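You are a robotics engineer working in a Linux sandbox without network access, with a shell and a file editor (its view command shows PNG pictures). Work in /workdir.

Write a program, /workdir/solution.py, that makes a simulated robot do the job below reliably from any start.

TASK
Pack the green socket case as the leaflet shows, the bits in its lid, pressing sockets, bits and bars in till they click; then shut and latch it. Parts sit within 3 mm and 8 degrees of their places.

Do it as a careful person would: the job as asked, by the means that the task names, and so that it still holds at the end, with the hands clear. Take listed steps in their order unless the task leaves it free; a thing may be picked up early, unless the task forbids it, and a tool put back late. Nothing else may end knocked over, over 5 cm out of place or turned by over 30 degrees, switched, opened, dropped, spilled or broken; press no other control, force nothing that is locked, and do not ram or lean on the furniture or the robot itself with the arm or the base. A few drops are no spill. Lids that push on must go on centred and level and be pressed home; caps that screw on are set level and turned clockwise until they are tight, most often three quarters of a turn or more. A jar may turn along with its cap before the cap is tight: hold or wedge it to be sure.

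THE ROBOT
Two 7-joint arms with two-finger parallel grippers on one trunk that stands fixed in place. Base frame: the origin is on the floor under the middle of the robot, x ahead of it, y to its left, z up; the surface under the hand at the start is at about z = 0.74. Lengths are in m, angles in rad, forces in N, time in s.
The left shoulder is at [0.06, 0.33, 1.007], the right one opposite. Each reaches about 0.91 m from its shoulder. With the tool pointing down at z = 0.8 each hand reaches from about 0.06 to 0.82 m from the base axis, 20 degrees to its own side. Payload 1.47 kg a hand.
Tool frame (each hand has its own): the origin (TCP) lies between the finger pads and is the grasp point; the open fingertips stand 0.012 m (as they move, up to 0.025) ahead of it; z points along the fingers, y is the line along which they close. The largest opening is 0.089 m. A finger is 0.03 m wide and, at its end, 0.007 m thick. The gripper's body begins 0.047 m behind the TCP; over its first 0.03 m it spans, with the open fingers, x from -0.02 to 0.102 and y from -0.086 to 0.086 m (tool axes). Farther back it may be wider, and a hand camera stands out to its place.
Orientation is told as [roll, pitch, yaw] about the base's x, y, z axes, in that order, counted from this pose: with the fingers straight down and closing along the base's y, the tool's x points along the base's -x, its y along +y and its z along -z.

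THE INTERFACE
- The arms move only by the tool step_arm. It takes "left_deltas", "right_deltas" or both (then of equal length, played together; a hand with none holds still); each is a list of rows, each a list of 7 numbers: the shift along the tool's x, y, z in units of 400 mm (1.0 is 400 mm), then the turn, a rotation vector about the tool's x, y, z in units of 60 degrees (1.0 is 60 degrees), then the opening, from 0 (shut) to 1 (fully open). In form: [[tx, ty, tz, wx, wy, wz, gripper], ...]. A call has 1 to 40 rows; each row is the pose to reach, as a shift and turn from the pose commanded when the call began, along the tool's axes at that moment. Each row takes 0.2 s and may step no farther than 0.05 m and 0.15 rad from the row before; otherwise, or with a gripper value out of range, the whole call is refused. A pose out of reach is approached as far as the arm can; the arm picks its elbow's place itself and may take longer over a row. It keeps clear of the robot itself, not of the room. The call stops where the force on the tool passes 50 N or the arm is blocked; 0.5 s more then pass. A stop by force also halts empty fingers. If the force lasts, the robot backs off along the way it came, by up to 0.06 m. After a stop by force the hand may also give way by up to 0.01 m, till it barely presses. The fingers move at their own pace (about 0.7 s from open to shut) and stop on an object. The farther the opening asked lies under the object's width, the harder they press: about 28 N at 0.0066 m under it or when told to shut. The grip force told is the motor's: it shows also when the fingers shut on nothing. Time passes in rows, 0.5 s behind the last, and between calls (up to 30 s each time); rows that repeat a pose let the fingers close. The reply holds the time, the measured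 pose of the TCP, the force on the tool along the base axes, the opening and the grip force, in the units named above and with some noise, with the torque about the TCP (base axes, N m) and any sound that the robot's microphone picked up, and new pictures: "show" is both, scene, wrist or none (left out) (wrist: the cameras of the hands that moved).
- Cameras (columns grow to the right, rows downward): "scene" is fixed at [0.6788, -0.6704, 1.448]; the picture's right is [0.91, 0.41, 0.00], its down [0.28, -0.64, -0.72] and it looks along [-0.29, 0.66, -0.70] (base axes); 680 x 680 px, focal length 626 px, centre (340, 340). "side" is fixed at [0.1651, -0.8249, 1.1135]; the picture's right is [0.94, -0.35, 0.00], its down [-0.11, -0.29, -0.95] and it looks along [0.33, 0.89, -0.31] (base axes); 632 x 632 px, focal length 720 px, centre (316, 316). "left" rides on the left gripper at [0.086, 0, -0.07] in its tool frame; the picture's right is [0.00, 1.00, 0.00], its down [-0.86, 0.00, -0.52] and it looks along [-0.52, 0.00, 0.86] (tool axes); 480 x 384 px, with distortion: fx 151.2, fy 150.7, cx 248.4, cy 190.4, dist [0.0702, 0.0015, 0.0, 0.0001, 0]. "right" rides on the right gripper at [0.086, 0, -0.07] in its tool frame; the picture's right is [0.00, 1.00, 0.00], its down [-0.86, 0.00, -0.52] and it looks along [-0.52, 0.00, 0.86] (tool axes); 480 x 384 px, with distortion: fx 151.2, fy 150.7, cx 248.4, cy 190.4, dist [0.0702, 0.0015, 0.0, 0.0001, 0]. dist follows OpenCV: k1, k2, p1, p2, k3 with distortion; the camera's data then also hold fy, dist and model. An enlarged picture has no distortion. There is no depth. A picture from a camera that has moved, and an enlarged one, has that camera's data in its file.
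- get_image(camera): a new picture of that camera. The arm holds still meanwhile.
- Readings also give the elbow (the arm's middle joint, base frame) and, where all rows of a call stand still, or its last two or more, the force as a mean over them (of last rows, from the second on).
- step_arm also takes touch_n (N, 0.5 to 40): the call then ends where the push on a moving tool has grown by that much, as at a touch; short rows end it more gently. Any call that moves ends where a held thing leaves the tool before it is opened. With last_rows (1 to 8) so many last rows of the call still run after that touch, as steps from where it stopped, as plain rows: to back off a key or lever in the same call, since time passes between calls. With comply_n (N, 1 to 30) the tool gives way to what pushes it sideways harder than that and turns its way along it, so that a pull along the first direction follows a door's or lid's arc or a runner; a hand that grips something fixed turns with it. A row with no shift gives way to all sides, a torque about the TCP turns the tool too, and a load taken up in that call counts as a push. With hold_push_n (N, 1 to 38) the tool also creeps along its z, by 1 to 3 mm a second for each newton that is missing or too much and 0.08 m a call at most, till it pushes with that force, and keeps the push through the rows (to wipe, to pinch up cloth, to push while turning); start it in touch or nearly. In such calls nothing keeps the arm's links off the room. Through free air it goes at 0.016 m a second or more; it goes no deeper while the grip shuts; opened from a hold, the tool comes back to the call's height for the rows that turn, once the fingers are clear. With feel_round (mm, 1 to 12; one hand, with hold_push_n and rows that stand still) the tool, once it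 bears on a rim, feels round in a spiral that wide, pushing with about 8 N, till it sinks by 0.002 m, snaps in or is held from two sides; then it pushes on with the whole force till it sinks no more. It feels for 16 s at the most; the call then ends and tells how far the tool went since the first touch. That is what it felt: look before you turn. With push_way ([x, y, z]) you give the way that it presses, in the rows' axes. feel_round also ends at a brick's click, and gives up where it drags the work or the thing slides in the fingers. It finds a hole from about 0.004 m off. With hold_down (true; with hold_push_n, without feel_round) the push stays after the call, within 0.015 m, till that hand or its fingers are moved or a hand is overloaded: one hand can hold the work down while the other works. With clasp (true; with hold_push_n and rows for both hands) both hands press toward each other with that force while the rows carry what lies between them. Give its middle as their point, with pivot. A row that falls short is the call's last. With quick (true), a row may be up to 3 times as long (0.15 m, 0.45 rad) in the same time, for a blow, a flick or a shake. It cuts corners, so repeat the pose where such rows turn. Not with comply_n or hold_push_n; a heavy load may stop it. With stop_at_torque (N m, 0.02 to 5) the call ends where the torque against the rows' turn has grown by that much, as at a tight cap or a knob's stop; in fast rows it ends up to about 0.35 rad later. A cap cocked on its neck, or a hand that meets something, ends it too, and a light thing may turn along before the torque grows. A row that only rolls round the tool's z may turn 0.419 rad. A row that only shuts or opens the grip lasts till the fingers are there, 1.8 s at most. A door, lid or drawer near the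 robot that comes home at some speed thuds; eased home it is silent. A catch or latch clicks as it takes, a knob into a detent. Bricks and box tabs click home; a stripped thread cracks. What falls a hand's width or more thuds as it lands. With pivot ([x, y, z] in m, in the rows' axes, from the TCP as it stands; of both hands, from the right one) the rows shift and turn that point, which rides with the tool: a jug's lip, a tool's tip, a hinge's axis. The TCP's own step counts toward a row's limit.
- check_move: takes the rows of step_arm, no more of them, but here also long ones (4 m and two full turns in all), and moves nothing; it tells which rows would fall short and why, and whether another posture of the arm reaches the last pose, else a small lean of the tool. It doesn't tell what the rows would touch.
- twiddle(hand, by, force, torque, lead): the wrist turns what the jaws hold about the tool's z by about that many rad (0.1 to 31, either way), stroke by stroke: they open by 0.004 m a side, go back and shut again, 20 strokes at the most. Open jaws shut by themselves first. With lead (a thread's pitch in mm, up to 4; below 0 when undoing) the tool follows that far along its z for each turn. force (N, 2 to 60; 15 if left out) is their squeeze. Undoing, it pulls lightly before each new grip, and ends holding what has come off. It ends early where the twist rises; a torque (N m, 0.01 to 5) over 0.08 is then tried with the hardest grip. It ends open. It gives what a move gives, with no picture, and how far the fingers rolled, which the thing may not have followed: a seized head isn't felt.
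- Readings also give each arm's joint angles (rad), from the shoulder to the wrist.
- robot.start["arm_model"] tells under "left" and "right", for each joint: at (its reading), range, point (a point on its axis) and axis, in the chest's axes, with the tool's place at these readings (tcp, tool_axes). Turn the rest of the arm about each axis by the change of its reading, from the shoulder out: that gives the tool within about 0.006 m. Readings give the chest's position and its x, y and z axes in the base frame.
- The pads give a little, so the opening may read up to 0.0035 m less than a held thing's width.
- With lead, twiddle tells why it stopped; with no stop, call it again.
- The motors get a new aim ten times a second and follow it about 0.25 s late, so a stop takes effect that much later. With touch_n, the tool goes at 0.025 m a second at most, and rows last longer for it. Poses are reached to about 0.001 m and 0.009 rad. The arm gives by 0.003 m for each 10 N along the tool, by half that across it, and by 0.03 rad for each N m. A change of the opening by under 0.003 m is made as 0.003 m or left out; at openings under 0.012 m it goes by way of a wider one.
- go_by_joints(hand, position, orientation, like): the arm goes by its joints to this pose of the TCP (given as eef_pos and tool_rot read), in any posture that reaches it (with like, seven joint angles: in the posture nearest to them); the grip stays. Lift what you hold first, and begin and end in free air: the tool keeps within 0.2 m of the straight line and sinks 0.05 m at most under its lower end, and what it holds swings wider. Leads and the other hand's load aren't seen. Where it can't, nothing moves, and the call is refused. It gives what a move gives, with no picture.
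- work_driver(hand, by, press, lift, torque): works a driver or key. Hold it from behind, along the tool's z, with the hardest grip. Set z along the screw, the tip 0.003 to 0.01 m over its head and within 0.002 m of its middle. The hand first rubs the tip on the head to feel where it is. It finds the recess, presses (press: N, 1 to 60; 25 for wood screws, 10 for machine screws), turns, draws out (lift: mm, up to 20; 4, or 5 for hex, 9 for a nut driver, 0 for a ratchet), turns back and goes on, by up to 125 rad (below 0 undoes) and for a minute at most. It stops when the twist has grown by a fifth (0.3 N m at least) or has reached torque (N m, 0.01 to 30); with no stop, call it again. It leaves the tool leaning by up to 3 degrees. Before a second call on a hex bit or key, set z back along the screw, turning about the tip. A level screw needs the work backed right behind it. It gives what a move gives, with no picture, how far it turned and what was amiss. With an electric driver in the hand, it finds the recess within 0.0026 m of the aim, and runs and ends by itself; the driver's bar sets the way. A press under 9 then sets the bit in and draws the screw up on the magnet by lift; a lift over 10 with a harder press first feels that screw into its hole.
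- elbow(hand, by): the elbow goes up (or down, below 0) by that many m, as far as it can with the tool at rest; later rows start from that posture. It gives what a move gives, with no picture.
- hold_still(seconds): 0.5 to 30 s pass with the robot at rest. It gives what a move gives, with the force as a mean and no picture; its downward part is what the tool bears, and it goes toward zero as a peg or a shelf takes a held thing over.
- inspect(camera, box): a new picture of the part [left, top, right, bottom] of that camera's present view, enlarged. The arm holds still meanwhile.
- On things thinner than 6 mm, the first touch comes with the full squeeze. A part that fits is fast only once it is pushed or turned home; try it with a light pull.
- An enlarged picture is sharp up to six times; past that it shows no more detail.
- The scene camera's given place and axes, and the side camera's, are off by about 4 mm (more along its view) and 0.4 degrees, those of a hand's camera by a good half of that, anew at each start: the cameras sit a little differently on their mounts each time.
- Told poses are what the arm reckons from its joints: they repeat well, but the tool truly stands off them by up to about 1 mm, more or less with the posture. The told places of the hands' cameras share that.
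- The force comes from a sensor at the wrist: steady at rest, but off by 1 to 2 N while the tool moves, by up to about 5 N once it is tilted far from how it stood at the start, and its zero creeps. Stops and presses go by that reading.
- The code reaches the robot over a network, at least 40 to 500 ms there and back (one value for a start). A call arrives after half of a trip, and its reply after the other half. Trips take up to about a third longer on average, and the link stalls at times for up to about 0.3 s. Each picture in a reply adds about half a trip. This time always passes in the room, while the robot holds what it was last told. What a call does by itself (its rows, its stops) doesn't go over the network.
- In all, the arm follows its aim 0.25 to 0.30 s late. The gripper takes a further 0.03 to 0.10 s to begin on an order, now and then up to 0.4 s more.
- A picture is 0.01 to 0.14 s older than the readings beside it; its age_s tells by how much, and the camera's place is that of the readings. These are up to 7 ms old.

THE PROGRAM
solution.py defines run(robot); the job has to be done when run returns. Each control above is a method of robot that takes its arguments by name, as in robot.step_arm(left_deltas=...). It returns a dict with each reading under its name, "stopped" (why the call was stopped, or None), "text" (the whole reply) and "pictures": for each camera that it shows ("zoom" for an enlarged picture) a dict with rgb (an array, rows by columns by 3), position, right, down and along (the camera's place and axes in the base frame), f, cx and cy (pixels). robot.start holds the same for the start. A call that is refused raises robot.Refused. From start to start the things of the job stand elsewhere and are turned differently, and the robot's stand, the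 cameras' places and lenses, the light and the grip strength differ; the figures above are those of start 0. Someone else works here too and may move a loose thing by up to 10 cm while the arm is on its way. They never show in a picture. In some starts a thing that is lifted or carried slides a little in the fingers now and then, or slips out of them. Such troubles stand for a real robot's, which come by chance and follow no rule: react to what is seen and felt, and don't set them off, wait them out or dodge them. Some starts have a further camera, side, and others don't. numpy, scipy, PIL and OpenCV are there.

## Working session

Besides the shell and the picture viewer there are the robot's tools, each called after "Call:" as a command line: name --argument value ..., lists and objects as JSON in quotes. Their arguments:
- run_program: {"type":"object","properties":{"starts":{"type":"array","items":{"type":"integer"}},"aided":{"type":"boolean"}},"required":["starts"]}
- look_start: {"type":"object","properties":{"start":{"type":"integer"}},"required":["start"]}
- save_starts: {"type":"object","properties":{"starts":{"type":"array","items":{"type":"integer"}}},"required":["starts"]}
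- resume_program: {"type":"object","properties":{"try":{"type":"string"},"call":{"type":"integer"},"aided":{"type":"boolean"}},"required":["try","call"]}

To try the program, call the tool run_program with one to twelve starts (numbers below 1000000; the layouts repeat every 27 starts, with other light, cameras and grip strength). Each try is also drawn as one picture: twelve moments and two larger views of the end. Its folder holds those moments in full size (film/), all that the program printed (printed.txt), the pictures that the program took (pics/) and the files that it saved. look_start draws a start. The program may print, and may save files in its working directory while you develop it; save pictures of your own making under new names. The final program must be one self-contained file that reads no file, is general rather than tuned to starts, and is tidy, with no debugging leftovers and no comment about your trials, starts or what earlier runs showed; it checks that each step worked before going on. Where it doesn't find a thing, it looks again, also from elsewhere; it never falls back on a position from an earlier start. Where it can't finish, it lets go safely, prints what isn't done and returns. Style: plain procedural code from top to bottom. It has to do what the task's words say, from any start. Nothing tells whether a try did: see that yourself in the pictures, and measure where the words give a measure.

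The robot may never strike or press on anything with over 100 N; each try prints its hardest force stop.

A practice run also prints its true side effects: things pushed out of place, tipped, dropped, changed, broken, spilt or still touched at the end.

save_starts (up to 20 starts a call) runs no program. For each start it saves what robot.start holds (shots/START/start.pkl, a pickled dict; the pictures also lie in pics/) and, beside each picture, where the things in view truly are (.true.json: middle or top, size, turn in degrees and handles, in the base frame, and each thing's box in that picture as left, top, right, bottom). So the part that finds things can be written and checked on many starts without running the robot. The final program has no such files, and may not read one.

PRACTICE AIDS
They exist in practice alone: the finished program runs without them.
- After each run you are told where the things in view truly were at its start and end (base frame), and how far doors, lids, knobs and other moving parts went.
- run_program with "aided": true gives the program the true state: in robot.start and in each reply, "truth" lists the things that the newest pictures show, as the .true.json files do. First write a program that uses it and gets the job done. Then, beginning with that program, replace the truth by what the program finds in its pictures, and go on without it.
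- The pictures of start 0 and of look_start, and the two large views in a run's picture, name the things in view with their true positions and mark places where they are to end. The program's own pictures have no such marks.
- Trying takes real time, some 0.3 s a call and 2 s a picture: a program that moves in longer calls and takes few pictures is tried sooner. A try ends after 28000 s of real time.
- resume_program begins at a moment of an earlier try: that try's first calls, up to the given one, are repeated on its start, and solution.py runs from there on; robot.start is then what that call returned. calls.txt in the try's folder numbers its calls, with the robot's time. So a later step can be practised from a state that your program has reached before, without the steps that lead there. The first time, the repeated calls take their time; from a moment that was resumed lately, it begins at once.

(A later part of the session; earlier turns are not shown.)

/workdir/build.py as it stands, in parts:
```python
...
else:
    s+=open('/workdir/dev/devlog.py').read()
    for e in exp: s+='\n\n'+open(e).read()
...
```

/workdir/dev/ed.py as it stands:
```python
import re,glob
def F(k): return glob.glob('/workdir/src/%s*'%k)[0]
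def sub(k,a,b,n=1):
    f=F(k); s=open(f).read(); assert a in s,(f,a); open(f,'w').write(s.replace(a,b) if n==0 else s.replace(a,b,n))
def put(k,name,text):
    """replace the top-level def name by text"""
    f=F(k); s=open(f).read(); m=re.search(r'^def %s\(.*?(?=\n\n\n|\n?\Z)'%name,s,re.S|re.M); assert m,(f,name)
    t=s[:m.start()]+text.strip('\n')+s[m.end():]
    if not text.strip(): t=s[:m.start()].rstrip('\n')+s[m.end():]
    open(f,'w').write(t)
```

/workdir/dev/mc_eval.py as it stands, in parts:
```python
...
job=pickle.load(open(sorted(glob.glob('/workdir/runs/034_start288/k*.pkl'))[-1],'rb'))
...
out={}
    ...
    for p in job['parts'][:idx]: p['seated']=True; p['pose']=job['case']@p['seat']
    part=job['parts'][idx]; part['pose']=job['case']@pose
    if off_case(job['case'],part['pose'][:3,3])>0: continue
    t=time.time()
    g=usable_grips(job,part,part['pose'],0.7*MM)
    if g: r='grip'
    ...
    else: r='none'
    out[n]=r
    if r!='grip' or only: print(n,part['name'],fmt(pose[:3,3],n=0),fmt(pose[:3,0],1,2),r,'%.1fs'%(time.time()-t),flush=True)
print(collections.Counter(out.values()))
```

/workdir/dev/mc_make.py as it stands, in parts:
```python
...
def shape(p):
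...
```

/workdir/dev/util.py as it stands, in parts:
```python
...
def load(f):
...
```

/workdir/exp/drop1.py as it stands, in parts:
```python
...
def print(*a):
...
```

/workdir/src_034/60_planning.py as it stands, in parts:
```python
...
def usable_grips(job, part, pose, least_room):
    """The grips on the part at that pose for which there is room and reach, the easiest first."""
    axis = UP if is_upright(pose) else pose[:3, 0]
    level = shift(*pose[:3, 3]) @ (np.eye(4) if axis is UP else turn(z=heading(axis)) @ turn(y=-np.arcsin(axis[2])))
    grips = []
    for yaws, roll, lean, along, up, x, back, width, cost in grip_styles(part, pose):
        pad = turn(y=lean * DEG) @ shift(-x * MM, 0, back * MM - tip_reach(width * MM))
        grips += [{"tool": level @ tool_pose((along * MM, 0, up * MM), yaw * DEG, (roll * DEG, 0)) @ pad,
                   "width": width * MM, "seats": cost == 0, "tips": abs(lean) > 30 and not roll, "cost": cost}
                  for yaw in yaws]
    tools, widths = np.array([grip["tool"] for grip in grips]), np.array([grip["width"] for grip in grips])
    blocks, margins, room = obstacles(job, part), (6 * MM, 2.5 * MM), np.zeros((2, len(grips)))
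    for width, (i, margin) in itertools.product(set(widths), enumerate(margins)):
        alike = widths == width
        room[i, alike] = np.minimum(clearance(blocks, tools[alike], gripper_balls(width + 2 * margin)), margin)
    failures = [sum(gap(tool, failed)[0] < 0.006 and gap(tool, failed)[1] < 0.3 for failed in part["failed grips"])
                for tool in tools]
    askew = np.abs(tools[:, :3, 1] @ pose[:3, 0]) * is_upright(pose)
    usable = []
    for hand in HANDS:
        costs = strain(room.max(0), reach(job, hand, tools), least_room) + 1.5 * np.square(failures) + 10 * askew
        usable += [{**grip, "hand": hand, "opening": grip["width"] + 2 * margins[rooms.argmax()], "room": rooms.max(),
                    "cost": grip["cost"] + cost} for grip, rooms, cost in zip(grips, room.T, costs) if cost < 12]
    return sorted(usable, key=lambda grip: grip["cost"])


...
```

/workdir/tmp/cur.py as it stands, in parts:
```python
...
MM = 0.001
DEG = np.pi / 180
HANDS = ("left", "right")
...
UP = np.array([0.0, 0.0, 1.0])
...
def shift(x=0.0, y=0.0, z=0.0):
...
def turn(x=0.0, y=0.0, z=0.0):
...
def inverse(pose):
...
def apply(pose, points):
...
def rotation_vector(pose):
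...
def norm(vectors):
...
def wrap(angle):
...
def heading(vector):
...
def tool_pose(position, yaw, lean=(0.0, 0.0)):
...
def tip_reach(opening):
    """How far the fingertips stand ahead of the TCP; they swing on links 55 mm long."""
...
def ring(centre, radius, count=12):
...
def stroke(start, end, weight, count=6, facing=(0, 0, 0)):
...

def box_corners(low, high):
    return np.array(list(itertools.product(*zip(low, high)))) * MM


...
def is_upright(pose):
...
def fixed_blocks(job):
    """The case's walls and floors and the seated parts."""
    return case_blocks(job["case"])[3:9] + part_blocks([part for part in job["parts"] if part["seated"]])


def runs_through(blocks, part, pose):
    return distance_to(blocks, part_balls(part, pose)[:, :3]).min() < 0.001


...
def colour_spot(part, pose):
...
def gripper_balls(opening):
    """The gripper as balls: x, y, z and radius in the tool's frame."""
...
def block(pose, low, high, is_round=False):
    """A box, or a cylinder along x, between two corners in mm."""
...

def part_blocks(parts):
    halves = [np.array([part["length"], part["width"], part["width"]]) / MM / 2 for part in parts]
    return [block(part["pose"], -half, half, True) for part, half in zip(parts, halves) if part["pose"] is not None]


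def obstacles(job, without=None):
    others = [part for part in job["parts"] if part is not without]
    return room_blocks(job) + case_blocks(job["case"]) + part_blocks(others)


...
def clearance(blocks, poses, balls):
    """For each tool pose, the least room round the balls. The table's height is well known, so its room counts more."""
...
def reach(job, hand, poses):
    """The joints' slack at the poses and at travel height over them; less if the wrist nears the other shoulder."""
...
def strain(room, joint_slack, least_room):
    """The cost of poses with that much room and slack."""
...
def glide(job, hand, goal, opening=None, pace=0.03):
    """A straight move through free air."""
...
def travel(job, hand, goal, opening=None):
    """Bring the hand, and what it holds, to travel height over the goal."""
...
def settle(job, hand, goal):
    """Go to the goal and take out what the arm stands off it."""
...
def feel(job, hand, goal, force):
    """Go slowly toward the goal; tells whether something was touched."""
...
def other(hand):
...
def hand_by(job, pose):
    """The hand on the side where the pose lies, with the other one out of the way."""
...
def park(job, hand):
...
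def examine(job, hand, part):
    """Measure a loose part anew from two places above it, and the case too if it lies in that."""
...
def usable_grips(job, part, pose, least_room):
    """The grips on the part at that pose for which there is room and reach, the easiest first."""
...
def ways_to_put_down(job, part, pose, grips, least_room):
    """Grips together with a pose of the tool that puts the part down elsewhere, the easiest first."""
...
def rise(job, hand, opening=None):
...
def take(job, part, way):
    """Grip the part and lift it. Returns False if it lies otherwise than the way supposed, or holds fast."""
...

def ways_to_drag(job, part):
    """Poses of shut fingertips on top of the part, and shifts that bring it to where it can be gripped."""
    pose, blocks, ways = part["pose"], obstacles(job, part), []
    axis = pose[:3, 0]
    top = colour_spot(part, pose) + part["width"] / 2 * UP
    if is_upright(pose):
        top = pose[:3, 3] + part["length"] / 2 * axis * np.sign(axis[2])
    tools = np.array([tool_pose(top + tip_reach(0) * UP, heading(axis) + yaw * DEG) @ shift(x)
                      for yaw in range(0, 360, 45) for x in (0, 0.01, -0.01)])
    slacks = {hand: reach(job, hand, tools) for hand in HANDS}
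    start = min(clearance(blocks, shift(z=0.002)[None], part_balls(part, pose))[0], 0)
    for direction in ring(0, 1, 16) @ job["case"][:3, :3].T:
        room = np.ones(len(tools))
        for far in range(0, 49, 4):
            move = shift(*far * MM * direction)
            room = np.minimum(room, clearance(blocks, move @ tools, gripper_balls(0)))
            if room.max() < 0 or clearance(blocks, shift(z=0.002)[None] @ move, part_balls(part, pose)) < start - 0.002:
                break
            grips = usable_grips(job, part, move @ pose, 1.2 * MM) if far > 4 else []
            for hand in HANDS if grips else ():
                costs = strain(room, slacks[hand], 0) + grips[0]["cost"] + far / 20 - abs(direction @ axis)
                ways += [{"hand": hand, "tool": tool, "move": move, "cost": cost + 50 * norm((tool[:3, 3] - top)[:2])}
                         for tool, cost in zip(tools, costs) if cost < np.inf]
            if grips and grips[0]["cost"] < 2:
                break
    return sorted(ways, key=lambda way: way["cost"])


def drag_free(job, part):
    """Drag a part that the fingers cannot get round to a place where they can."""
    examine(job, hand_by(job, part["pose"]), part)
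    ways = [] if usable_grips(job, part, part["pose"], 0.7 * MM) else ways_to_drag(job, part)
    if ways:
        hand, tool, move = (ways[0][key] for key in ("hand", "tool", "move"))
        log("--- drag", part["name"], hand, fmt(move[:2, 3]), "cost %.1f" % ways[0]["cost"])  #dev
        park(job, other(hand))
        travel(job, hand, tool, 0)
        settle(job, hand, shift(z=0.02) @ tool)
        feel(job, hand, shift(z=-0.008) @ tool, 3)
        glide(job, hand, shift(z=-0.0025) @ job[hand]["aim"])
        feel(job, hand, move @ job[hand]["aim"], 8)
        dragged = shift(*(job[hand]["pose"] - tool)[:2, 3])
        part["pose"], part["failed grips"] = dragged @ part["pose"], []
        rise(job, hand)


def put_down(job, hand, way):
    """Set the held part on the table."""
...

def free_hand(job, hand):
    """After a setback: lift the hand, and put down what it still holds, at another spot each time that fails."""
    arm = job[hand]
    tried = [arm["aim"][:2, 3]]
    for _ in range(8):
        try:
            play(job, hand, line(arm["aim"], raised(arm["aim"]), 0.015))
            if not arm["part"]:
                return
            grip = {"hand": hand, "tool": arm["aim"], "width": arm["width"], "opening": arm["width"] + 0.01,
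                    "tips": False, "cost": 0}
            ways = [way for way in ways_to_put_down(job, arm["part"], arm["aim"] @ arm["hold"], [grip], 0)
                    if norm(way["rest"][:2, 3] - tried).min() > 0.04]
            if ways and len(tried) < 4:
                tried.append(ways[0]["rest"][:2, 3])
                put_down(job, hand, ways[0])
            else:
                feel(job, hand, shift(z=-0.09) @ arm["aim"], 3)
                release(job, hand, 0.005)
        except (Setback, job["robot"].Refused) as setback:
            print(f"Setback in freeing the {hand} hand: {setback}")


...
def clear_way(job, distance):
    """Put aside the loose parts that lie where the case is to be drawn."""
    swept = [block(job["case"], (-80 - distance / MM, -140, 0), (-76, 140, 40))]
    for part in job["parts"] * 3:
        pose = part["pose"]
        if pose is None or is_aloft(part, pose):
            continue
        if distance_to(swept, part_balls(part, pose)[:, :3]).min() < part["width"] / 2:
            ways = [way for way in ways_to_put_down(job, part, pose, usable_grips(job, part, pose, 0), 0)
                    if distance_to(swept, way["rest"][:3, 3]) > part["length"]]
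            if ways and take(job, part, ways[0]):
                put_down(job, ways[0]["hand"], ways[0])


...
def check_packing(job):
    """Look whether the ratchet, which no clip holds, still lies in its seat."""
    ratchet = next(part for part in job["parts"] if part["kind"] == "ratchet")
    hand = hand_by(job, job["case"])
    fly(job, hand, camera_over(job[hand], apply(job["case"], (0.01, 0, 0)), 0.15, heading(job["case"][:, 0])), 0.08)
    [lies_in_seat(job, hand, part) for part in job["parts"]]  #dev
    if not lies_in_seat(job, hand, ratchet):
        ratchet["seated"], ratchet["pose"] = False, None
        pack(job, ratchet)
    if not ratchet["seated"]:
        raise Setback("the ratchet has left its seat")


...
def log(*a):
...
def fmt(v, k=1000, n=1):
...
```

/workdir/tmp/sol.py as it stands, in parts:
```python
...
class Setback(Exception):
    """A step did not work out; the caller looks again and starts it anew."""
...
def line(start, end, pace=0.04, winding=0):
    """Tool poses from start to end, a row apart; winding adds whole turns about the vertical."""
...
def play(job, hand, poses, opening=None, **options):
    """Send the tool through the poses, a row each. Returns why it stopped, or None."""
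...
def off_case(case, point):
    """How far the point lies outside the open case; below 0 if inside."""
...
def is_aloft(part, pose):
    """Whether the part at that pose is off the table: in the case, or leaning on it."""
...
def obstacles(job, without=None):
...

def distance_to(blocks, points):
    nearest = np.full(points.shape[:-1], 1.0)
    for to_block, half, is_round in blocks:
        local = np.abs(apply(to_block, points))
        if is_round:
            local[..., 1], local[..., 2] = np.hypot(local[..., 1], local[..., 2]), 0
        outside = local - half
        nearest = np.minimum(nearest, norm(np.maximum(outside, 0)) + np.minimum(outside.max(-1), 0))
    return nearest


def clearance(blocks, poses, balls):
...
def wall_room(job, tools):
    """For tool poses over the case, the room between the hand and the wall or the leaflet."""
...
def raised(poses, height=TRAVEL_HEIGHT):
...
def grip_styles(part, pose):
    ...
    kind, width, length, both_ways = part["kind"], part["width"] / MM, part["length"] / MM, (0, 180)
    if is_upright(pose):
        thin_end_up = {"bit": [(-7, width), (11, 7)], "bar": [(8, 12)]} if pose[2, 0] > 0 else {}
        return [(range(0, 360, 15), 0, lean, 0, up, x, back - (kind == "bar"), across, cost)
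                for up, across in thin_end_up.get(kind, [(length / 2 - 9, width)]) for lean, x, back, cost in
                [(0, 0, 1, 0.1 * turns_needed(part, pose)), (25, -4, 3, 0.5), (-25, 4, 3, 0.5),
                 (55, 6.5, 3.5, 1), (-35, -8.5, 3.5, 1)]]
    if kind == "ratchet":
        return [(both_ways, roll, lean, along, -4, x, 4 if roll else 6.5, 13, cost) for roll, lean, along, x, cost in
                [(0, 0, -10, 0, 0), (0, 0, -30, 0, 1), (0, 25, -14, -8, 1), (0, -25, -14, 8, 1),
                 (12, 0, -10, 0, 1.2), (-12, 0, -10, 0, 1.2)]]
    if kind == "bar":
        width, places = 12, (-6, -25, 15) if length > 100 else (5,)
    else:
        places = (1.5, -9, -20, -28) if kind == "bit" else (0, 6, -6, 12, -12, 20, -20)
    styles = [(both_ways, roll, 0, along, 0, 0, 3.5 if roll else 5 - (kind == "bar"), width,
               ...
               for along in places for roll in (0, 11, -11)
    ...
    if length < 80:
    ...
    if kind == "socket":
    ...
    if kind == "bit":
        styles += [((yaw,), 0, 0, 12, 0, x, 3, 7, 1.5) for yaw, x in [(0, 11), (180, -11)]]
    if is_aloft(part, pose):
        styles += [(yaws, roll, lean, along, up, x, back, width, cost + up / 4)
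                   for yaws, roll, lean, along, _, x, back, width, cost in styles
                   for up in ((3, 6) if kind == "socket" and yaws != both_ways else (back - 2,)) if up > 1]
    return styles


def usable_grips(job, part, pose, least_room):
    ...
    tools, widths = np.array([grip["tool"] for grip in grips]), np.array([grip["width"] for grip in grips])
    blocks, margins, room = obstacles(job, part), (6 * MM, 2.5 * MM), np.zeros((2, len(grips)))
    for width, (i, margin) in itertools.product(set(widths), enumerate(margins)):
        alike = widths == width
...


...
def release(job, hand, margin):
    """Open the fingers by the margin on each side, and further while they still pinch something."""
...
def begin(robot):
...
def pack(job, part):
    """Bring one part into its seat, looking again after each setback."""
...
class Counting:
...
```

View /workdir/tmp/s1.png

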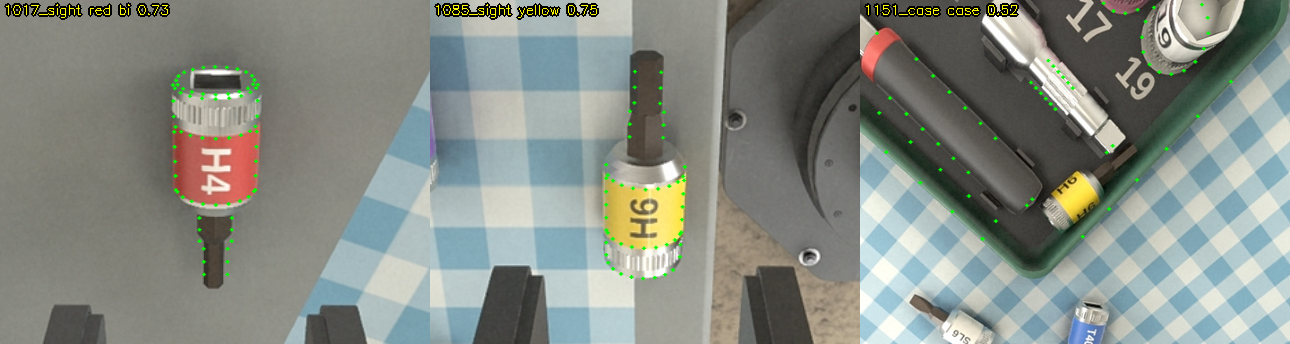

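```bash
cd /workdir && cat > tmp/e1.py <<'EOF'
import sys; sys.path.insert(0,'/workdir/dev')
from ed import *
put('50','part_balls','''def stretches(part):
    """The part as cylinders along its axis: their two ends, their radii and how far they lie under the axis, in mm."""
    end, radius = part["length"] / MM / 2, part["width"] / MM / 2
    return np.array({"socket": [(-end, end, radius, 0)], "bit": [(-end, 3, radius, 0), (3, end, 3.7, 0)],
                     "bar": [(-end, 24 - end, radius, 0), (24 - end, end, 6, 0)],
                     "ratchet": [(-end, -68, 14, 0), (-68, 10, 7.5, 4), (10, end, 10.2, 3.3)]}[part["kind"]])


def part_balls(part, hold):
    _, ends, radii, _ = stretches(part).T * MM
    end = part["length"] / 2 - 0.35 * part["width"]
    axis = np.linspace((-end, 0, 0), (end, 0, 0), int(end / 0.003) + 2)
    return np.column_stack([apply(hold, axis), radii[np.searchsorted(ends, axis[:, 0])]])
''')
put('50','part_blocks','''def part_blocks(parts):
    """Seated parts in their own shapes; loose ones, which are less well known, with their full width all along."""
    blocks = []
    for part in parts:
        for first, last, radius, under in stretches(part) if part["pose"] is not None else ():
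            radius, under = (radius, under) if part["seated"] else (part["width"] / MM / 2, 0)
            blocks.append(block(part["pose"], (first, -radius, -radius - under), (last, radius, radius - under), True))
    return blocks
''')
EOF
python3 tmp/e1.py && cat > dev/mc.sh <<'EOF'
cd /workdir; python3 build.py out=tmp/cur.py >/dev/null
(OMP_NUM_THREADS=1 timeout 550 python3 dev/mc_eval.py cur 0 > tmp/e0.txt & OMP_NUM_THREADS=1 timeout 550 python3 dev/mc_eval.py cur 1 > tmp/e1.txt; wait); cat tmp/e0.txt tmp/e1.txt | grep -v " drag "
EOF
bash dev/mc.sh
```

```text
0 13 mm socket (113 -60 14) (0.54 0.84 0.00) tight 11.0s
40 short bar (14 34 12) (-0.10 0.99 -0.05) tight 3.8s
46 short bar (111 91 11) (0.28 -0.96 -0.05) tight 2.0s
76 red bit (101 -87 13) (-0.38 -0.92 -0.00) tight 7.3s
86 red bit (-20 13 13) (0.20 0.98 -0.01) tight 4.8s
92 red bit (-37 106 16) (0.74 -0.65 0.16) tight 2.8s
96 red bit (101 -19 12) (-0.45 0.89 -0.03) none 7.7s
126 green bit (-20 -13 12) (0.27 0.96 -0.03) none 7.4s
134 green bit (-16 41 20) (0.65 -0.69 0.33) tight 2.7s
146 green bit (17 69 13) (-0.42 -0.91 -0.01) tight 6.2s
148 green bit (20 -12 13) (-0.40 0.92 -0.00) tight 5.2s
154 green bit (0 -36 16) (-0.99 -0.11 0.13) tight 2.0s
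178 white bit (103 101 12) (0.32 -0.95 -0.04) none 6.1s
188 white bit (99 47 13) (-0.42 -0.91 -0.01) tight 9.2s
190 white bit (23 93 13) (0.22 0.98 -0.00) tight 8.6s
194 white bit (-31 14 19) (-0.51 -0.82 0.27) tight 3.5s
200 yellow bit (-22 -123 13) (1.00 -0.08 -0.04) tight 1.5s
Counter({'grip': 63, 'drag': 18, 'tight': 14, 'none': 3})
85 red bit (110 12 13) (0.44 0.90 -0.00) tight 8.0s
141 green bit (-36 -119 13) (-0.99 -0.14 -0.00) tight 1.6s
143 green bit (24 -103 13) (0.37 0.93 -0.00) tight 2.7s
147 green bit (22 104 13) (-0.29 -0.96 -0.01) tight 5.0s
157 green bit (35 94 17) (0.98 0.08 0.18) tight 0.7s
181 white bit (109 16 12) (0.25 -0.97 -0.02) tight 11.9s
191 white bit (162 112 29) (-0.57 -0.44 0.69) tight 3.2s
Counter({'grip': 79, 'drag': 12, 'tight': 7})
```

```bash
cd /workdir && cat > tmp/e2.py <<'EOF'
import sys; sys.path.insert(0,'/workdir/dev')
from ed import *
sub('60','''    blocks, margins, room = obstacles(job, part), (6 * MM, 2.5 * MM), np.zeros((2, len(grips)))
''','''    margins = np.array((6, 2.5, 1.3) if is_aloft(part, pose) else (6, 2.5)) * MM
    blocks, room = obstacles(job, part), np.zeros((len(margins), len(grips)))
''')
sub('60','''        styles += [((yaw,), 0, 0, 12, 0, x, 3, 7, 1.5) for yaw, x in [(0, 11), (180, -11)]]
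''','''        styles += [((yaw,), 0, 0, 12, 0, x, 3, 7, 1.5) for yaw, x in [(0, 11), (180, -11)]]
''')
EOF
python3 tmp/e2.py; bash dev/mc.sh
```

```text
0 13 mm socket (113 -60 14) (0.54 0.84 0.00) tight 14.1s
46 short bar (111 91 11) (0.28 -0.96 -0.05) tight 2.4s
76 red bit (101 -87 13) (-0.38 -0.92 -0.00) tight 9.0s
86 red bit (-20 13 13) (0.20 0.98 -0.01) tight 5.8s
92 red bit (-37 106 16) (0.74 -0.65 0.16) tight 3.4s
96 red bit (101 -19 12) (-0.45 0.89 -0.03) tight 10.0s
126 green bit (-20 -13 12) (0.27 0.96 -0.03) none 9.3s
134 green bit (-16 41 20) (0.65 -0.69 0.33) tight 3.3s
146 green bit (17 69 13) (-0.42 -0.91 -0.01) tight 7.9s
148 green bit (20 -12 13) (-0.40 0.92 -0.00) tight 6.6s
154 green bit (0 -36 16) (-0.99 -0.11 0.13) tight 2.5s
178 white bit (103 101 12) (0.32 -0.95 -0.04) none 7.9s
188 white bit (99 47 13) (-0.42 -0.91 -0.01) tight 11.9s
190 white bit (23 93 13) (0.22 0.98 -0.00) tight 10.6s
194 white bit (-31 14 19) (-0.51 -0.82 0.27) tight 4.3s
200 yellow bit (-22 -123 13) (1.00 -0.08 -0.04) tight 1.7s
Counter({'grip': 64, 'drag': 18, 'tight': 14, 'none': 2})
85 red bit (110 12 13) (0.44 0.90 -0.00) tight 10.0s
141 green bit (-36 -119 13) (-0.99 -0.14 -0.00) tight 1.9s
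143 green bit (24 -103 13) (0.37 0.93 -0.00) tight 3.5s
147 green bit (22 104 13) (-0.29 -0.96 -0.01) tight 6.3s
157 green bit (35 94 17) (0.98 0.08 0.18) tight 0.8s
181 white bit (109 16 12) (0.25 -0.97 -0.02) tight 15.4s
191 white bit (162 112 29) (-0.57 -0.44 0.69) tight 3.9s
Counter({'grip': 81, 'drag': 10, 'tight': 7})
```

```bash
cd /workdir && cat > tmp/e3.py <<'EOF'
import sys; sys.path.insert(0,'/workdir/dev')
from ed import *
put('70','ways_to_drag','''def drag_strokes(job, part, top):
    """Ways to shift the part, plainly or turning it square to the case: the effort, and the moves step by step."""
    axis, strokes = part["pose"][:3, 0], []
    to_square = (heading(job["case"][:, 0]) - heading(axis)) % (90 * DEG)
    twists = [0] + [twist for twist in (to_square, to_square - 90 * DEG) if abs(twist) > 0.1 and abs(axis[2]) < 0.7]
    directions = ring(0, 1, 16) @ job["case"][:3, :3].T
    for twist, direction, far in itertools.product(twists, directions, (3, 6, 9, 13, 18, 25, 34, 46)):
        moves = [shift(*top + share * far * MM * direction) @ turn(z=share * twist) @ shift(*-top)
                 for share in np.linspace(0, 1, 7)]
        strokes.append((far / 20 + abs(twist) + 1 - abs(direction @ axis), np.array(moves)))
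    return sorted(strokes, key=lambda stroke: stroke[0])


def ways_to_drag(job, part):
    """Poses of shut fingertips on top of the part, and moves that bring it to where it can be gripped."""
    pose, blocks, ways = part["pose"], obstacles(job, part), []
    axis, balls = pose[:3, 0], part_balls(part, shift(z=0.002) @ pose)
    top = colour_spot(part, pose) + part["width"] / 2 * UP
    if is_upright(pose):
        top = pose[:3, 3] + part["length"] / 2 * axis * np.sign(axis[2])
    tools = np.array([tool_pose(top + tip_reach(0) * UP, heading(axis) + yaw * DEG) @ shift(x)
                      for yaw in range(0, 360, 45) for x in (0, 0.01, -0.01)])
    least = min(clearance(blocks, np.eye(4)[None], balls)[0], 0) - 0.002
    for effort, moves in drag_strokes(job, part, top):
        if any(way["cost"] < effort + 2 for way in ways):
            break
        if clearance(blocks, moves, balls).min() < least:
            continue
        paths = (moves[::2, None] @ tools).reshape(-1, 4, 4)
        room = clearance(blocks, paths, gripper_balls(0)).reshape(-1, len(tools)).min(0)
        grips = usable_grips(job, part, moves[-1] @ pose, 1.2 * MM) if room.max() > 0 else []
        for hand in HANDS if grips else ():
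            costs = strain(room, reach(job, hand, paths).reshape(-1, len(tools)).min(0), 0) + grips[0]["cost"] + effort
            ways += [{"hand": hand, "tool": tool, "move": moves[-1], "cost": cost + 50 * norm((tool[:3, 3] - top)[:2])}
                     for tool, cost in zip(tools, costs) if cost < np.inf]
    return sorted(ways, key=lambda way: way["cost"])
''')
sub('60','''        styles += [((yaw,), 0, 0, 12, 0, x, 3, 7, 1.5) for yaw, x in [(0, 11), (180, -11)]]
''','''        styles += [((90 - 90 * way,), 0, lean * way, 12, 0, x * way, 3, 7, 1.5) for way in (1, -1)
                   for lean, x in TIPS]
''')
EOF
python3 tmp/e3.py; cat >> src/60_planning.py <<'EOF'
TIPS = [(0, 11)]
EOF
cat > tmp/t.py <<'EOF'
import sys; sys.path.insert(0,'/workdir/tmp')
from cur import *
b=gripper_balls(0.007)[:26:2,:3]
for lean,x,back in [(0,11,3),(30,10,4),(-30,-10,4),(30,-10,4),(-30,10,4),(20,-7,3.5),(-20,7,3.5)]:
    pad = turn(y=lean * DEG) @ shift(-x * MM, 0, back * MM - tip_reach(7 * MM))
    t=tool_pose((12*MM,0,0),0)@pad
    p=apply(t,b)/MM
    print(lean,x,[tuple(np.round(q[[0,2]]).astype(int).tolist()) for q in p[[6,5,0,4,9,10]]])
EOF
bash dev/mc.sh; python3 tmp/t.py
```

```text
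92 red bit (-37 106 16) (0.74 -0.65 0.16) tight 18.3s
138 green bit (-24 -85 13) (-0.06 1.00 -0.01) tight 6.5s
154 green bit (0 -36 16) (-0.99 -0.11 0.13) tight 9.8s
63 short bar (63 50 25) (-0.03 0.90 -0.44) none 3.4s
141 green bit (-36 -119 13) (-0.99 -0.14 -0.00) tight 10.2s
143 green bit (24 -103 13) (0.37 0.93 -0.00) tight 10.2s
147 green bit (22 104 13) (-0.29 -0.96 -0.01) tight 16.0s
Counter({'grip': 81, 'drag': 13, 'tight': 3, 'none': 1})
0 11 [(39, 8), (39, 0), (35, -3), (11, -3), (7, 0), (7, 8)]
30 10 [(38, -7), (34, -14), (29, -14), (8, -2), (6, 2), (10, 9)]
-30 -10 [(14, 9), (18, 2), (16, -2), (-5, -14), (-10, -14), (-14, -7)]
30 -10 [(21, 3), (17, -4), (12, -4), (-9, 8), (-11, 12), (-7, 19)]
-30 10 [(31, 19), (35, 12), (33, 8), (12, -4), (7, -4), (3, 3)]
20 -7 [(23, 4), (20, -4), (16, -5), (-7, 3), (-10, 7), (-7, 15)]
-20 7 [(31, 15), (34, 7), (31, 3), (8, -5), (4, -4), (1, 4)]
```

```bash
cd /workdir && grep " drag " tmp/e0.txt tmp/e1.txt | awk '{print $NF}' | tr '\n' ' '; OMP_NUM_THREADS=1 timeout 300 python3 -m cProfile -s cumtime dev/mc_eval.py cur 0 96 | head -32 | cut -c1-120
```

```text
20.9s 4.7s 4.0s 2.6s 10.5s 6.5s 6.6s 4.7s 13.2s 9.0s 10.7s 19.8s 23.8s 19.1s 24.8s 10.4s 24.1s 15.0s 32.2s 30.3s 25.4s 6.3s 38.1s 30.0s 27.2s 5.0s 31.0s 32.9s 6.4s 7.2s 1.5s 19.8s 28.5s 22.9s 33.0s 15.7s 40.4s 4.5s 15.3s 10.7s 11.7s 7.1s 96 red bit (101 -19 12) (-0.45 0.89 -0.03) drag 24.8s
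Counter({'drag': 1})
         3638251 function calls (3619629 primitive calls) in 25.385 seconds

   Ordered by: cumulative time

   ncalls  tottime  percall  cumtime  percall filename:lineno(function)
    527/1    0.004    0.000   25.388   25.388 {built-in method builtins.exec}
        1    0.001    0.001   25.388   25.388 mc_eval.py:1(<module>)
        1    0.018    0.018   24.612   24.612 cur.py:1759(ways_to_drag)
      108    0.122    0.001   21.057    0.195 cur.py:1528(usable_grips)
     1236    0.074    0.000   17.489    0.014 cur.py:1064(clearance)
     1236    2.856    0.002   17.408    0.014 cur.py:1053(distance_to)
   156867   11.950    0.000   11.950    0.000 {method 'reduce' of 'numpy.ufunc' objects}
    68799    0.029    0.000    8.563    0.000 {method 'max' of 'numpy.ndarray' objects}
    68799    0.016    0.000    8.535    0.000 _methods.py:41(_amax)
      322    0.010    0.000    6.451    0.020 cur.py:1082(reach)
      322    0.015    0.000    6.410    0.020 cur.py:159(easy_postures)
      322    0.518    0.002    6.379    0.020 cur.py:140(solve_joints)
    70542    0.055    0.000    4.078    0.000 cur.py:53(norm)
    70542    0.589    0.000    4.017    0.000 _linalg.py:2623(norm)
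     3717    0.573    0.000    3.037    0.001 cur.py:49(rotation_vector)
     3717    2.045    0.001    2.077    0.001 _linalg.py:1689(svd)
    61429    2.058    0.000    2.068    0.000 cur.py:45(apply)
     3717    1.724    0.000    2.038    0.001 cur.py:123(forward)
       72    0.004    0.000    1.296    0.018 __init__.py:1(<module>)
    648/3    0.003    0.000    0.540    0.180 <frozen importlib._bootstrap>:1349(_find_and_load)
    646/3    0.002    0.000    0.540    0.180 <frozen importlib._bootstrap>:1304(_find_and_load_unlocked)
    619/3    0.002    0.000    0.539    0.180 <frozen importlib._bootstrap>:911(_load_unlocked)
    506/3    0.001    0.000    0.539    0.180 <frozen importlib._bootstrap_external>:1017(exec_module)
   1526/7    0.003    0.000    0.538    0.077 <frozen importlib._bootstrap>:480(_call_with_frames_removed)
     30/1    0.000    0.000    0.535    0.535 __init__.py:71(import_module)
```

```bash
cd /workdir && sed -i '/^TIPS = /d' src/60_planning.py && cat > tmp/e4.py <<'EOF'
import sys; sys.path.insert(0,'/workdir/dev')
from ed import *
sub('60','''        styles += [((90 - 90 * way,), 0, lean * way, 12, 0, x * way, 3, 7, 1.5) for way in (1, -1)
                   for lean, x in TIPS]
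''','''        styles += [((yaw,), 0, 0, 12, 0, x, 3, 7, 1.5) for yaw, x in [(0, 11), (180, -11)]]
''')
put('50','distance_to','''def distance_to(blocks, points):
    columns = points.reshape(-1, 3).T.copy()
    nearest = np.ones(columns.shape[1])
    for to_block, half, is_round in blocks:
        local = np.abs(to_block[:3, :3] @ columns + to_block[:3, 3:])
        if is_round:
            local[1], local[2] = np.linalg.norm(local[1:], axis=0), 0
        outside = local - half[:, None]
        nearest = np.minimum(nearest, np.linalg.norm(np.maximum(outside, 0), axis=0) + np.minimum(outside.max(0), 0))
    return nearest.reshape(points.shape[:-1])
''')
sub('60','''    failures = [sum(''','''    if room.max() <= least_room:
        return []
    failures = [sum(''')
EOF
python3 tmp/e4.py; time bash dev/mc.sh;  grep " drag " tmp/e0.txt tmp/e1.txt | awk '{print $NF}' | tr '\n' ' '
```

```text
92 red bit (-37 106 16) (0.74 -0.65 0.16) tight 2.9s
138 green bit (-24 -85 13) (-0.06 1.00 -0.01) tight 1.2s
154 green bit (0 -36 16) (-0.99 -0.11 0.13) tight 1.9s
200 yellow bit (-22 -123 13) (1.00 -0.08 -0.04) tight 1.1s
Counter({'grip': 64, 'drag': 30, 'tight': 4})
63 short bar (63 50 25) (-0.03 0.90 -0.44) none 0.7s
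141 green bit (-36 -119 13) (-0.99 -0.14 -0.00) tight 2.2s
143 green bit (24 -103 13) (0.37 0.93 -0.00) tight 1.9s
147 green bit (22 104 13) (-0.29 -0.96 -0.01) tight 3.0s
Counter({'grip': 81, 'drag': 13, 'tight': 3, 'none': 1})
6.2s 1.4s 0.7s 0.5s 2.6s 1.9s 1.2s 1.0s 4.6s 2.9s 2.6s 4.6s 6.5s 4.7s 7.3s 1.9s 5.9s 3.7s 8.1s 7.1s 5.1s 1.9s 12.3s 8.6s 5.8s 1.4s 9.9s 6.0s 2.0s 4.4s 2.1s 0.4s 3.7s 7.4s 6.5s 7.6s 2.9s 10.1s 1.0s 4.2s 2.2s 2.3s 2.3s 
real	2m26.627s
user	3m28.322s
sys	0m0.145s
```

```bash
cd /workdir && sed "s/    part=job\['parts'\]\[idx\];/    job['parts'][10]['pose']=None\n    part=job['parts'][idx];/" dev/mc_eval.py > tmp/mc_nr.py && OMP_NUM_THREADS=1 timeout 300 python3 tmp/mc_nr.py cur 0 92 138 154 200 141
```

```text
92 red bit (-37 106 16) (0.74 -0.65 0.16) drag 3.3s
138 green bit (-24 -85 13) (-0.06 1.00 -0.01) grip 0.1s
141 green bit (-36 -119 13) (-0.99 -0.14 -0.00) drag 2.5s
154 green bit (0 -36 16) (-0.99 -0.11 0.13) drag 2.7s
200 yellow bit (-22 -123 13) (1.00 -0.08 -0.04) tight 1.2s
Counter({'drag': 3, 'grip': 1, 'tight': 1})
```

```bash
cd /workdir && for r in 275 276 288; do grep -A14 -m1 "move ratchet" runs/034_start$r/log.txt | grep -o "w [0-9.]*/0.0 g[0-9]*" | head -1; done; cat > tmp/e5.py <<'EOF'
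import sys; sys.path.insert(0,'/workdir/dev')
from ed import *
put('70','drag_strokes','''def drag_strokes(job, part, top):
    """Ways to shift the part, plainly or turning it square to the case: the effort, and the moves step by step."""
    axis, strokes = part["pose"][:3, 0], []
    to_square = wrap(heading(job["case"][:, 0]) - heading(axis) + np.arange(4) * 90 * DEG)
    twists = [0] + [twist for twist in to_square if 0.1 < abs(twist) < 1.8 and not is_upright(part["pose"])]
    directions = ring(0, 1, 16) @ job["case"][:3, :3].T
    for twist, direction, far in itertools.product(twists, directions, (3, 6, 9, 13, 18, 25, 34, 46)):
        moves = [shift(*top + share * far * MM * direction) @ turn(z=share * twist) @ shift(*-top)
                 for share in np.linspace(0, 1, 10)]
        strokes.append((far / 20 + abs(twist) + 1 - abs(direction @ axis), np.array(moves)))
    return sorted(strokes, key=lambda stroke: stroke[0])
''')
put('70','ways_to_drag','''def ways_to_drag(job, part):
    """Poses of shut fingertips on top of the part, and moves that bring it to where it can be gripped,
    or failing that to a more open place."""
    pose, blocks, ways = part["pose"], obstacles(job, part), []
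    axis, balls = pose[:3, 0], part_balls(part, shift(z=0.002) @ pose)
    top = colour_spot(part, pose) + part["width"] / 2 * UP
    if is_upright(pose):
        top = pose[:3, 3] + part["length"] / 2 * axis * np.sign(axis[2])
    tools = np.array([tool_pose(top + tip_reach(0) * UP, heading(axis) + yaw * DEG) @ shift(x)
                      for yaw in range(0, 360, 45) for x in (0, 0.01, -0.01)])
    least, cheapest = min(clearance(blocks, np.eye(4)[None], balls)[0], 0) - 0.002, np.inf
    for effort, moves in drag_strokes(job, part, top):
        if cheapest < effort + 2 or clearance(blocks, moves, balls).min() < least:
            continue
        paths, end = (moves[::3, None] @ tools).reshape(-1, 4, 4), moves[-1] @ pose
        room = clearance(blocks, paths, gripper_balls(0)).reshape(-1, len(tools)).min(0)
        grips = usable_grips(job, part, end, 1.2 * MM) if room.max() > 0 else []
        crowding = np.mean([distance_to(blocks, ring(ball[:3], 0.018)) < 0 for ball in part_balls(part, end)])
        effort += grips[0]["cost"] if grips else 20 + 100 * crowding
        for hand in HANDS if effort < cheapest else ():
            costs = effort + strain(room, reach(job, hand, paths).reshape(-1, len(tools)).min(0), 0)
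            costs += 50 * norm(tools[:, :2, 3] - top[:2])
            ways += [{"hand": hand, "tool": tool, "move": moves[-1], "frees": bool(grips), "cost": cost}
                     for tool, cost in zip(tools, costs) if cost < cheapest]
            cheapest = min(cheapest, costs.min())
    return sorted(ways, key=lambda way: way["cost"])
''')
put('70','drag_free','''def drag(job, part, way):
    """Set the shut fingertips on the part and draw it along."""
    hand, tool = way["hand"], way["tool"]
    arm = job[hand]
    log("--- drag", part["name"], hand, fmt((way["move"] @ tool - tool)[:2, 3]), "twist %.0f" % (rotation_vector(way["move"])[2] / DEG), "cost %.1f" % way["cost"], "from", fmt((inverse(job["case"]) @ part["pose"])[:3, 3]), fmt((inverse(job["case"]) @ part["pose"])[:3, 0], 1, 2))  #dev
    park(job, other(hand))
    travel(job, hand, tool, 0)
    settle(job, hand, shift(z=0.02) @ tool)
    feel(job, hand, shift(z=-0.008) @ tool, 3)
    glide(job, hand, shift(z=-0.0025) @ arm["aim"])
    feel(job, hand, way["move"] @ arm["aim"], 8)
    dragged = shift(z=tool[2, 3] - arm["pose"][2, 3]) @ arm["pose"] @ inverse(tool)
    part["pose"], part["failed grips"] = dragged @ part["pose"], []
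    rise(job, hand)
''')
sub('70','''def free_hand(job, hand):''','''def put_aside(job, part, clear_of):
    """Take the part to a place on the table that lies well clear of those blocks."""
    pose = part["pose"]
    ways = [way for way in ways_to_put_down(job, part, pose, usable_grips(job, part, pose, 0), 0)
            if distance_to(clear_of, way["rest"][:3, 3]) > part["length"]]
    if ways and take(job, part, ways[0]):
        put_down(job, ways[0]["hand"], ways[0])


def work_free(job, part):
    """Drag a part that the fingers cannot get round to where they can; lift the ratchet out if that hems it in."""
    ratchet = the_ratchet(job)
    for _ in range(5):
        examine(job, hand_by(job, part["pose"]), part)
        if usable_grips(job, part, part["pose"], 0.7 * MM):
            break
        ways = ways_to_drag(job, part)
        by_ratchet = part is not ratchet and distance_to(part_blocks([ratchet]), part["pose"][:3, 3]) < 0.045
        if by_ratchet and not (ways and ways[0]["frees"]):
            log("--- ratchet out")  #dev
            ratchet["seated"] = False
            put_aside(job, ratchet, [])
        elif ways:
            drag(job, part, ways[0])
        else:
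            break


def free_hand(job, hand):''')
sub('80','''            ways = [way for way in ways_to_put_down(job, part, pose, usable_grips(job, part, pose, 0), 0)
                    if distance_to(swept, way["rest"][:3, 3]) > part["length"]]
            if ways and take(job, part, ways[0]):
                put_down(job, ways[0]["hand"], ways[0])
''','''            put_aside(job, part, swept)
''')
sub('80','''        drag_free(job, part)''','''        work_free(job, part)''')
sub('90','''    ratchet = next(part for part in job["parts"] if part["kind"] == "ratchet")
    hand = hand_by(job, job["case"])
''','''    ratchet, hand = the_ratchet(job), hand_by(job, job["case"])
''')
sub('40','''def box_corners(low, high):''','''def the_ratchet(job):
    return next(part for part in job["parts"] if part["kind"] == "ratchet")


def box_corners(low, high):''')
EOF
python3 tmp/e5.py; python3 - <<'EOF'
import re
s=open('/workdir/dev/mc_eval.py').read()
a=s.index("    g=usable_grips"); b=s.index("    out[n]=r")
s=s[:a]+'''    r=''
    for k in range(5):
        if usable_grips(job,part,part['pose'],0.7*MM): r+='grip'; break
        w=ways_to_drag(job,part); ra=job['parts'][10]
        if not (w and w[0]['frees']) and distance_to(part_blocks([ra]), part["pose"][:3, 3]) < 0.045:
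            ra['seated']=False; g=usable_grips(job,ra,ra['pose'],0)
            if g: ra['pose']=None; r+='R(%.1f,%.0f) '%(g[0]['cost'],g[0]['opening']/MM)
            else: r+='r '
        elif w: part['pose']=w[0]['move']@part['pose']; q=inverse(job['case'])@part['pose']; r+='drag ' if w[0]['frees'] and k==0 else 'D%s%.0f '%(fmt(q[:2,3],n=0),heading(q[:,0])/DEG)
        else: break
'''+s[b:]
s=s.replace("print(collections.Counter(out.values()))","print(collections.Counter(v if v in ('grip','drag grip') else 'more' if 'grip' in v else 'FAIL' for v in out.values()).items())")
open('/workdir/dev/mc_eval.py','w').write(s)
EOF
python3 build.py out=tmp/cur.py; OMP_NUM_THREADS=1 timeout 500 python3 dev/mc_eval.py cur 0 92 138 154 200 141 63 143 147 96 86 126
```

```text
w 0.0/0.0 g22
w 0.0/0.0 g22
w 0.0/0.0 g22
2455 lines
63 short bar (63 50 25) (-0.03 0.90 -0.44) D(66 51)92 D(66 97)92 grip 2.4s
86 red bit (-20 13 13) (0.20 0.98 -0.01) drag grip 4.6s
92 red bit (-37 106 16) (0.74 -0.65 0.16) R(2.6,16) D(-40 104)-90 grip 6.5s
96 red bit (101 -19 12) (-0.45 0.89 -0.03) drag grip 6.4s
126 green bit (-20 -13 12) (0.27 0.96 -0.03) drag grip 5.6s
138 green bit (-24 -85 13) (-0.06 1.00 -0.01) R(2.6,16) grip 1.5s
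141 green bit (-36 -119 13) (-0.99 -0.14 -0.00) R(2.6,16) D(-38 -123)180 grip 4.9s
143 green bit (24 -103 13) (0.37 0.93 -0.00) D(22 -90)90 D(22 -56)90 grip 4.7s
147 green bit (22 104 13) (-0.29 -0.96 -0.01) D(22 91)-107 D(15 67)-90 grip 7.7s
154 green bit (0 -36 16) (-0.99 -0.11 0.13) R(2.6,16) D(-34 -36)-180 grip 4.8s
200 yellow bit (-22 -123 13) (1.00 -0.08 -0.04) R(2.6,16) D(-27 -121)-5 D(-30 -121)-5 D(-39 -121)-5 D(-42 -121)-5  6.7s
dict_items([('more', 7), ('drag grip', 3), ('FAIL', 1)])
```

```bash
cd /workdir && for r in 275 276 288; do grep -B1 -m1 "held ratchet" runs/034_start$r/log.txt | head -0;  grep -B3 -m1 "held ratchet" runs/034_start$r/log.txt | grep -o "w [0-9.]*/0.0 g[0-9]*" | tail -1; grep -B3 -m1 "held red bit" runs/034_start$r/log.txt | grep -o "w [0-9.]*/0.0 g[0-9]*" | tail -1; grep -B3 -m1 "held long bar" runs/034_start$r/log.txt | grep -o "w [0-9.]*/0.0 g[0-9]*" | tail -1; done; cat > tmp/e6.py <<'EOF'
import sys; sys.path.insert(0,'/workdir/dev')
from ed import *
sub('70','''        crowding = np.mean([distance_to(blocks, ring(ball[:3], 0.018)) < 0 for ball in part_balls(part, end)])
        effort += grips[0]["cost"] if grips else 20 + 100 * crowding
''','''        openness = distance_to(blocks, ring(end[:3, 3] + 0.006 * UP, 0.025)).mean()
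        effort = effort + grips[0]["cost"] if grips else 100 - 3 * openness / MM
''')
EOF
python3 tmp/e6.py; python3 build.py out=tmp/cur.py; OMP_NUM_THREADS=1 timeout 500 python3 dev/mc_eval.py cur 0  200 63 143 147
```

```text
w 14.8/0.0 g28
w 17.3/0.0 g28
w 11.5/0.0 g28
w 14.8/0.0 g28
w 17.2/0.0 g28
w 11.6/0.0 g28
w 14.3/0.0 g27
w 17.0/0.0 g28
w 11.5/0.0 g28
2455 lines
63 short bar (63 50 25) (-0.03 0.90 -0.44) D(60 51)92 D(60 97)92 grip 2.2s
143 green bit (24 -103 13) (0.37 0.93 -0.00) D(24 -69)68 D(18 -60)90 grip 6.3s
147 green bit (22 104 13) (-0.29 -0.96 -0.01) D(12 72)-90 grip 2.8s
200 yellow bit (-22 -123 13) (1.00 -0.08 -0.04) R(2.6,16) D(-35 -123)-5 grip 2.4s
dict_items([('more', 4)])
```

```bash
cd /workdir && cat > tmp/e7.py <<'EOF'
import sys; sys.path.insert(0,'/workdir/dev')
from ed import *
sub('60','4 if roll else 6.5, 13, cost) for roll, lean, along, x, cost in','4 if roll else 6.5, 14, cost) for roll, lean, along, x, cost in')
sub('60','''        styles += [(yaws, roll, lean, along, up, x, back, width, cost + up / 4)
                   for yaws, roll, lean, along, _, x, back, width, cost in styles
                   for up in ((3, 6) if kind == "socket" and yaws != both_ways else (back - 2,)) if up > 1]''',
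'''        styles += [(yaws, roll, lean, along, up, x, back, width, cost + up / 4)
                   for yaws, roll, lean, along, _, x, back, width, cost in styles
                   for up in ((3, 6) if kind == "socket" and yaws != both_ways else (back - 2,)) if up > 1]''')
EOF
python3 tmp/e7.py; sed -i 's/| grep -v " drag "/| grep -v ") drag grip"/' dev/mc.sh; bash dev/mc.sh; cat tmp/e0.txt tmp/e1.txt | grep -v dict_ | awk '{print $1}' | sort -n | tr '\n' ','
```

```text
92 red bit (-37 106 16) (0.74 -0.65 0.16) R(3.1,17) D(-40 104)-90 grip 6.0s
138 green bit (-24 -85 13) (-0.06 1.00 -0.01) R(3.1,17) grip 1.3s
154 green bit (0 -36 16) (-0.99 -0.11 0.13) R(3.1,17) D(-34 -36)-180 grip 4.8s
200 yellow bit (-22 -123 13) (1.00 -0.08 -0.04) R(3.1,17) D(-35 -123)-5 grip 2.5s
dict_items([('drag grip', 30), ('grip', 64), ('more', 4)])
63 short bar (63 50 25) (-0.03 0.90 -0.44) D(60 51)92 D(60 97)92 grip 2.4s
141 green bit (-36 -119 13) (-0.99 -0.14 -0.00) R(3.1,17) D(-38 -123)180 grip 4.8s
143 green bit (24 -103 13) (0.37 0.93 -0.00) D(24 -69)68 D(18 -60)90 grip 6.7s
147 green bit (22 104 13) (-0.29 -0.96 -0.01) D(12 72)-90 grip 2.9s
dict_items([('grip', 81), ('drag grip', 13), ('more', 4)])
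0,2,10,15,16,30,32,40,46,48,53,56,63,66,71,74,76,83,85,86,87,92,96,98,101,126,134,138,141,142,143,146,147,148,149,154,157,164,168,172,178,181,184,188,189,190,191,192,193,194,200,
```

```bash
cd /workdir && python3 - <<'EOF'
import pickle,numpy as np
d=pickle.load(open('tmp/mc0.pkl','rb'))+pickle.load(open('tmp/mc1.pkl','rb'))
hard=[0,2,10,15,16,30,32,40,46,48,53,56,63,66,71,74,76,83,85,86,87,92,96,98,126,134,138,141,142,143,146,147,148,149,154,157,168,172,178,181,188,189,190,193,194]
H={'socket':[],'bar':[],'bit':[(-24,-121,0)]*3}
for n in hard:
    i,p=d[n]; H['socket' if i<8 else 'bar' if i<10 else 'bit'].append((round(p[0,3]*1000),round(p[1,3]*1000),round(np.degrees(np.arctan2(p[1,0],p[0,0])))))
open('exp/drop2.py','w').write('''

real_seat_part = seat_part
DROP = np.random.default_rng(int(time.time() * 1e6) % 10000019)
HARD = %r


def seat_part(job, hand, goal):
    arm = job[hand]
    part = arm["part"]
    mode = part.pop("drop", None)
    if not mode:
        return real_seat_part(job, hand, goal)
    ways = [pose for pose in line(arm["aim"], raised(goal), 0.005) if off_case(job["case"], pose[:3, 3]) < 0]
    spot = ways[DROP.integers(len(ways))]
    for _ in range(20 if mode == "hard" else 0):
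        x, y, yaw = HARD[part["kind"]][DROP.integers(len(HARD[part["kind"]]))]
        now = goal @ arm["hold"]
        want = apply(job["case"], (x * MM, y * MM, 0.055 if part["kind"] == "socket" else 0.047))
        twist = 0 if part["kind"] == "socket" else heading(job["case"][:, 0]) + yaw * DEG - heading(now[:, 0])
        tool = shift(*want) @ turn(z=twist) @ shift(*-now[:3, 3]) @ goal
        if reach(job, hand, tool[None])[0] > 0.15 and wall_room(job, tool[None])[0] > 0.015:
            spot = tool
            break
    travel(job, hand, spot)
    glide(job, hand, spot, pace=0.015)
    held = inverse(job["case"]) @ arm["pose"] @ arm["hold"]
    log("DROP", mode, part["name"], fmt(held[:3, 3]), fmt(held[:3, 0], 1, 2))
    release(job, hand, 0.003)
    play(job, hand, [arm["aim"]] * 5)
    part["last at"] = arm["pose"][:3, 3]
    raise Setback("dropped")


def print(*a):
    pass


def run(robot):
    job = begin(Counting(robot))
    parts = job["parts"]
    for i, mode in [(DROP.integers(3, 8), "hard"), (9, "hard"), (11, "hard"), (12, "hard"), (13, "hard"), (14, "free"), (17, "hard")]:
        parts[i]["drop"] = mode
    for part in parts[:15] + parts[17:]:
        pack(job, part)
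        log("RESULT", part["name"], part["seated"])
'''%H)
EOF
python3 build.py exp/drop2.py && python3 dev/check.py
```

```text
2457 lines
checked
Traceback (most recent call last):
  File "<stdin>", line 7, in <module>
ValueError: unsupported format character ')' (0x29) at index 91
```

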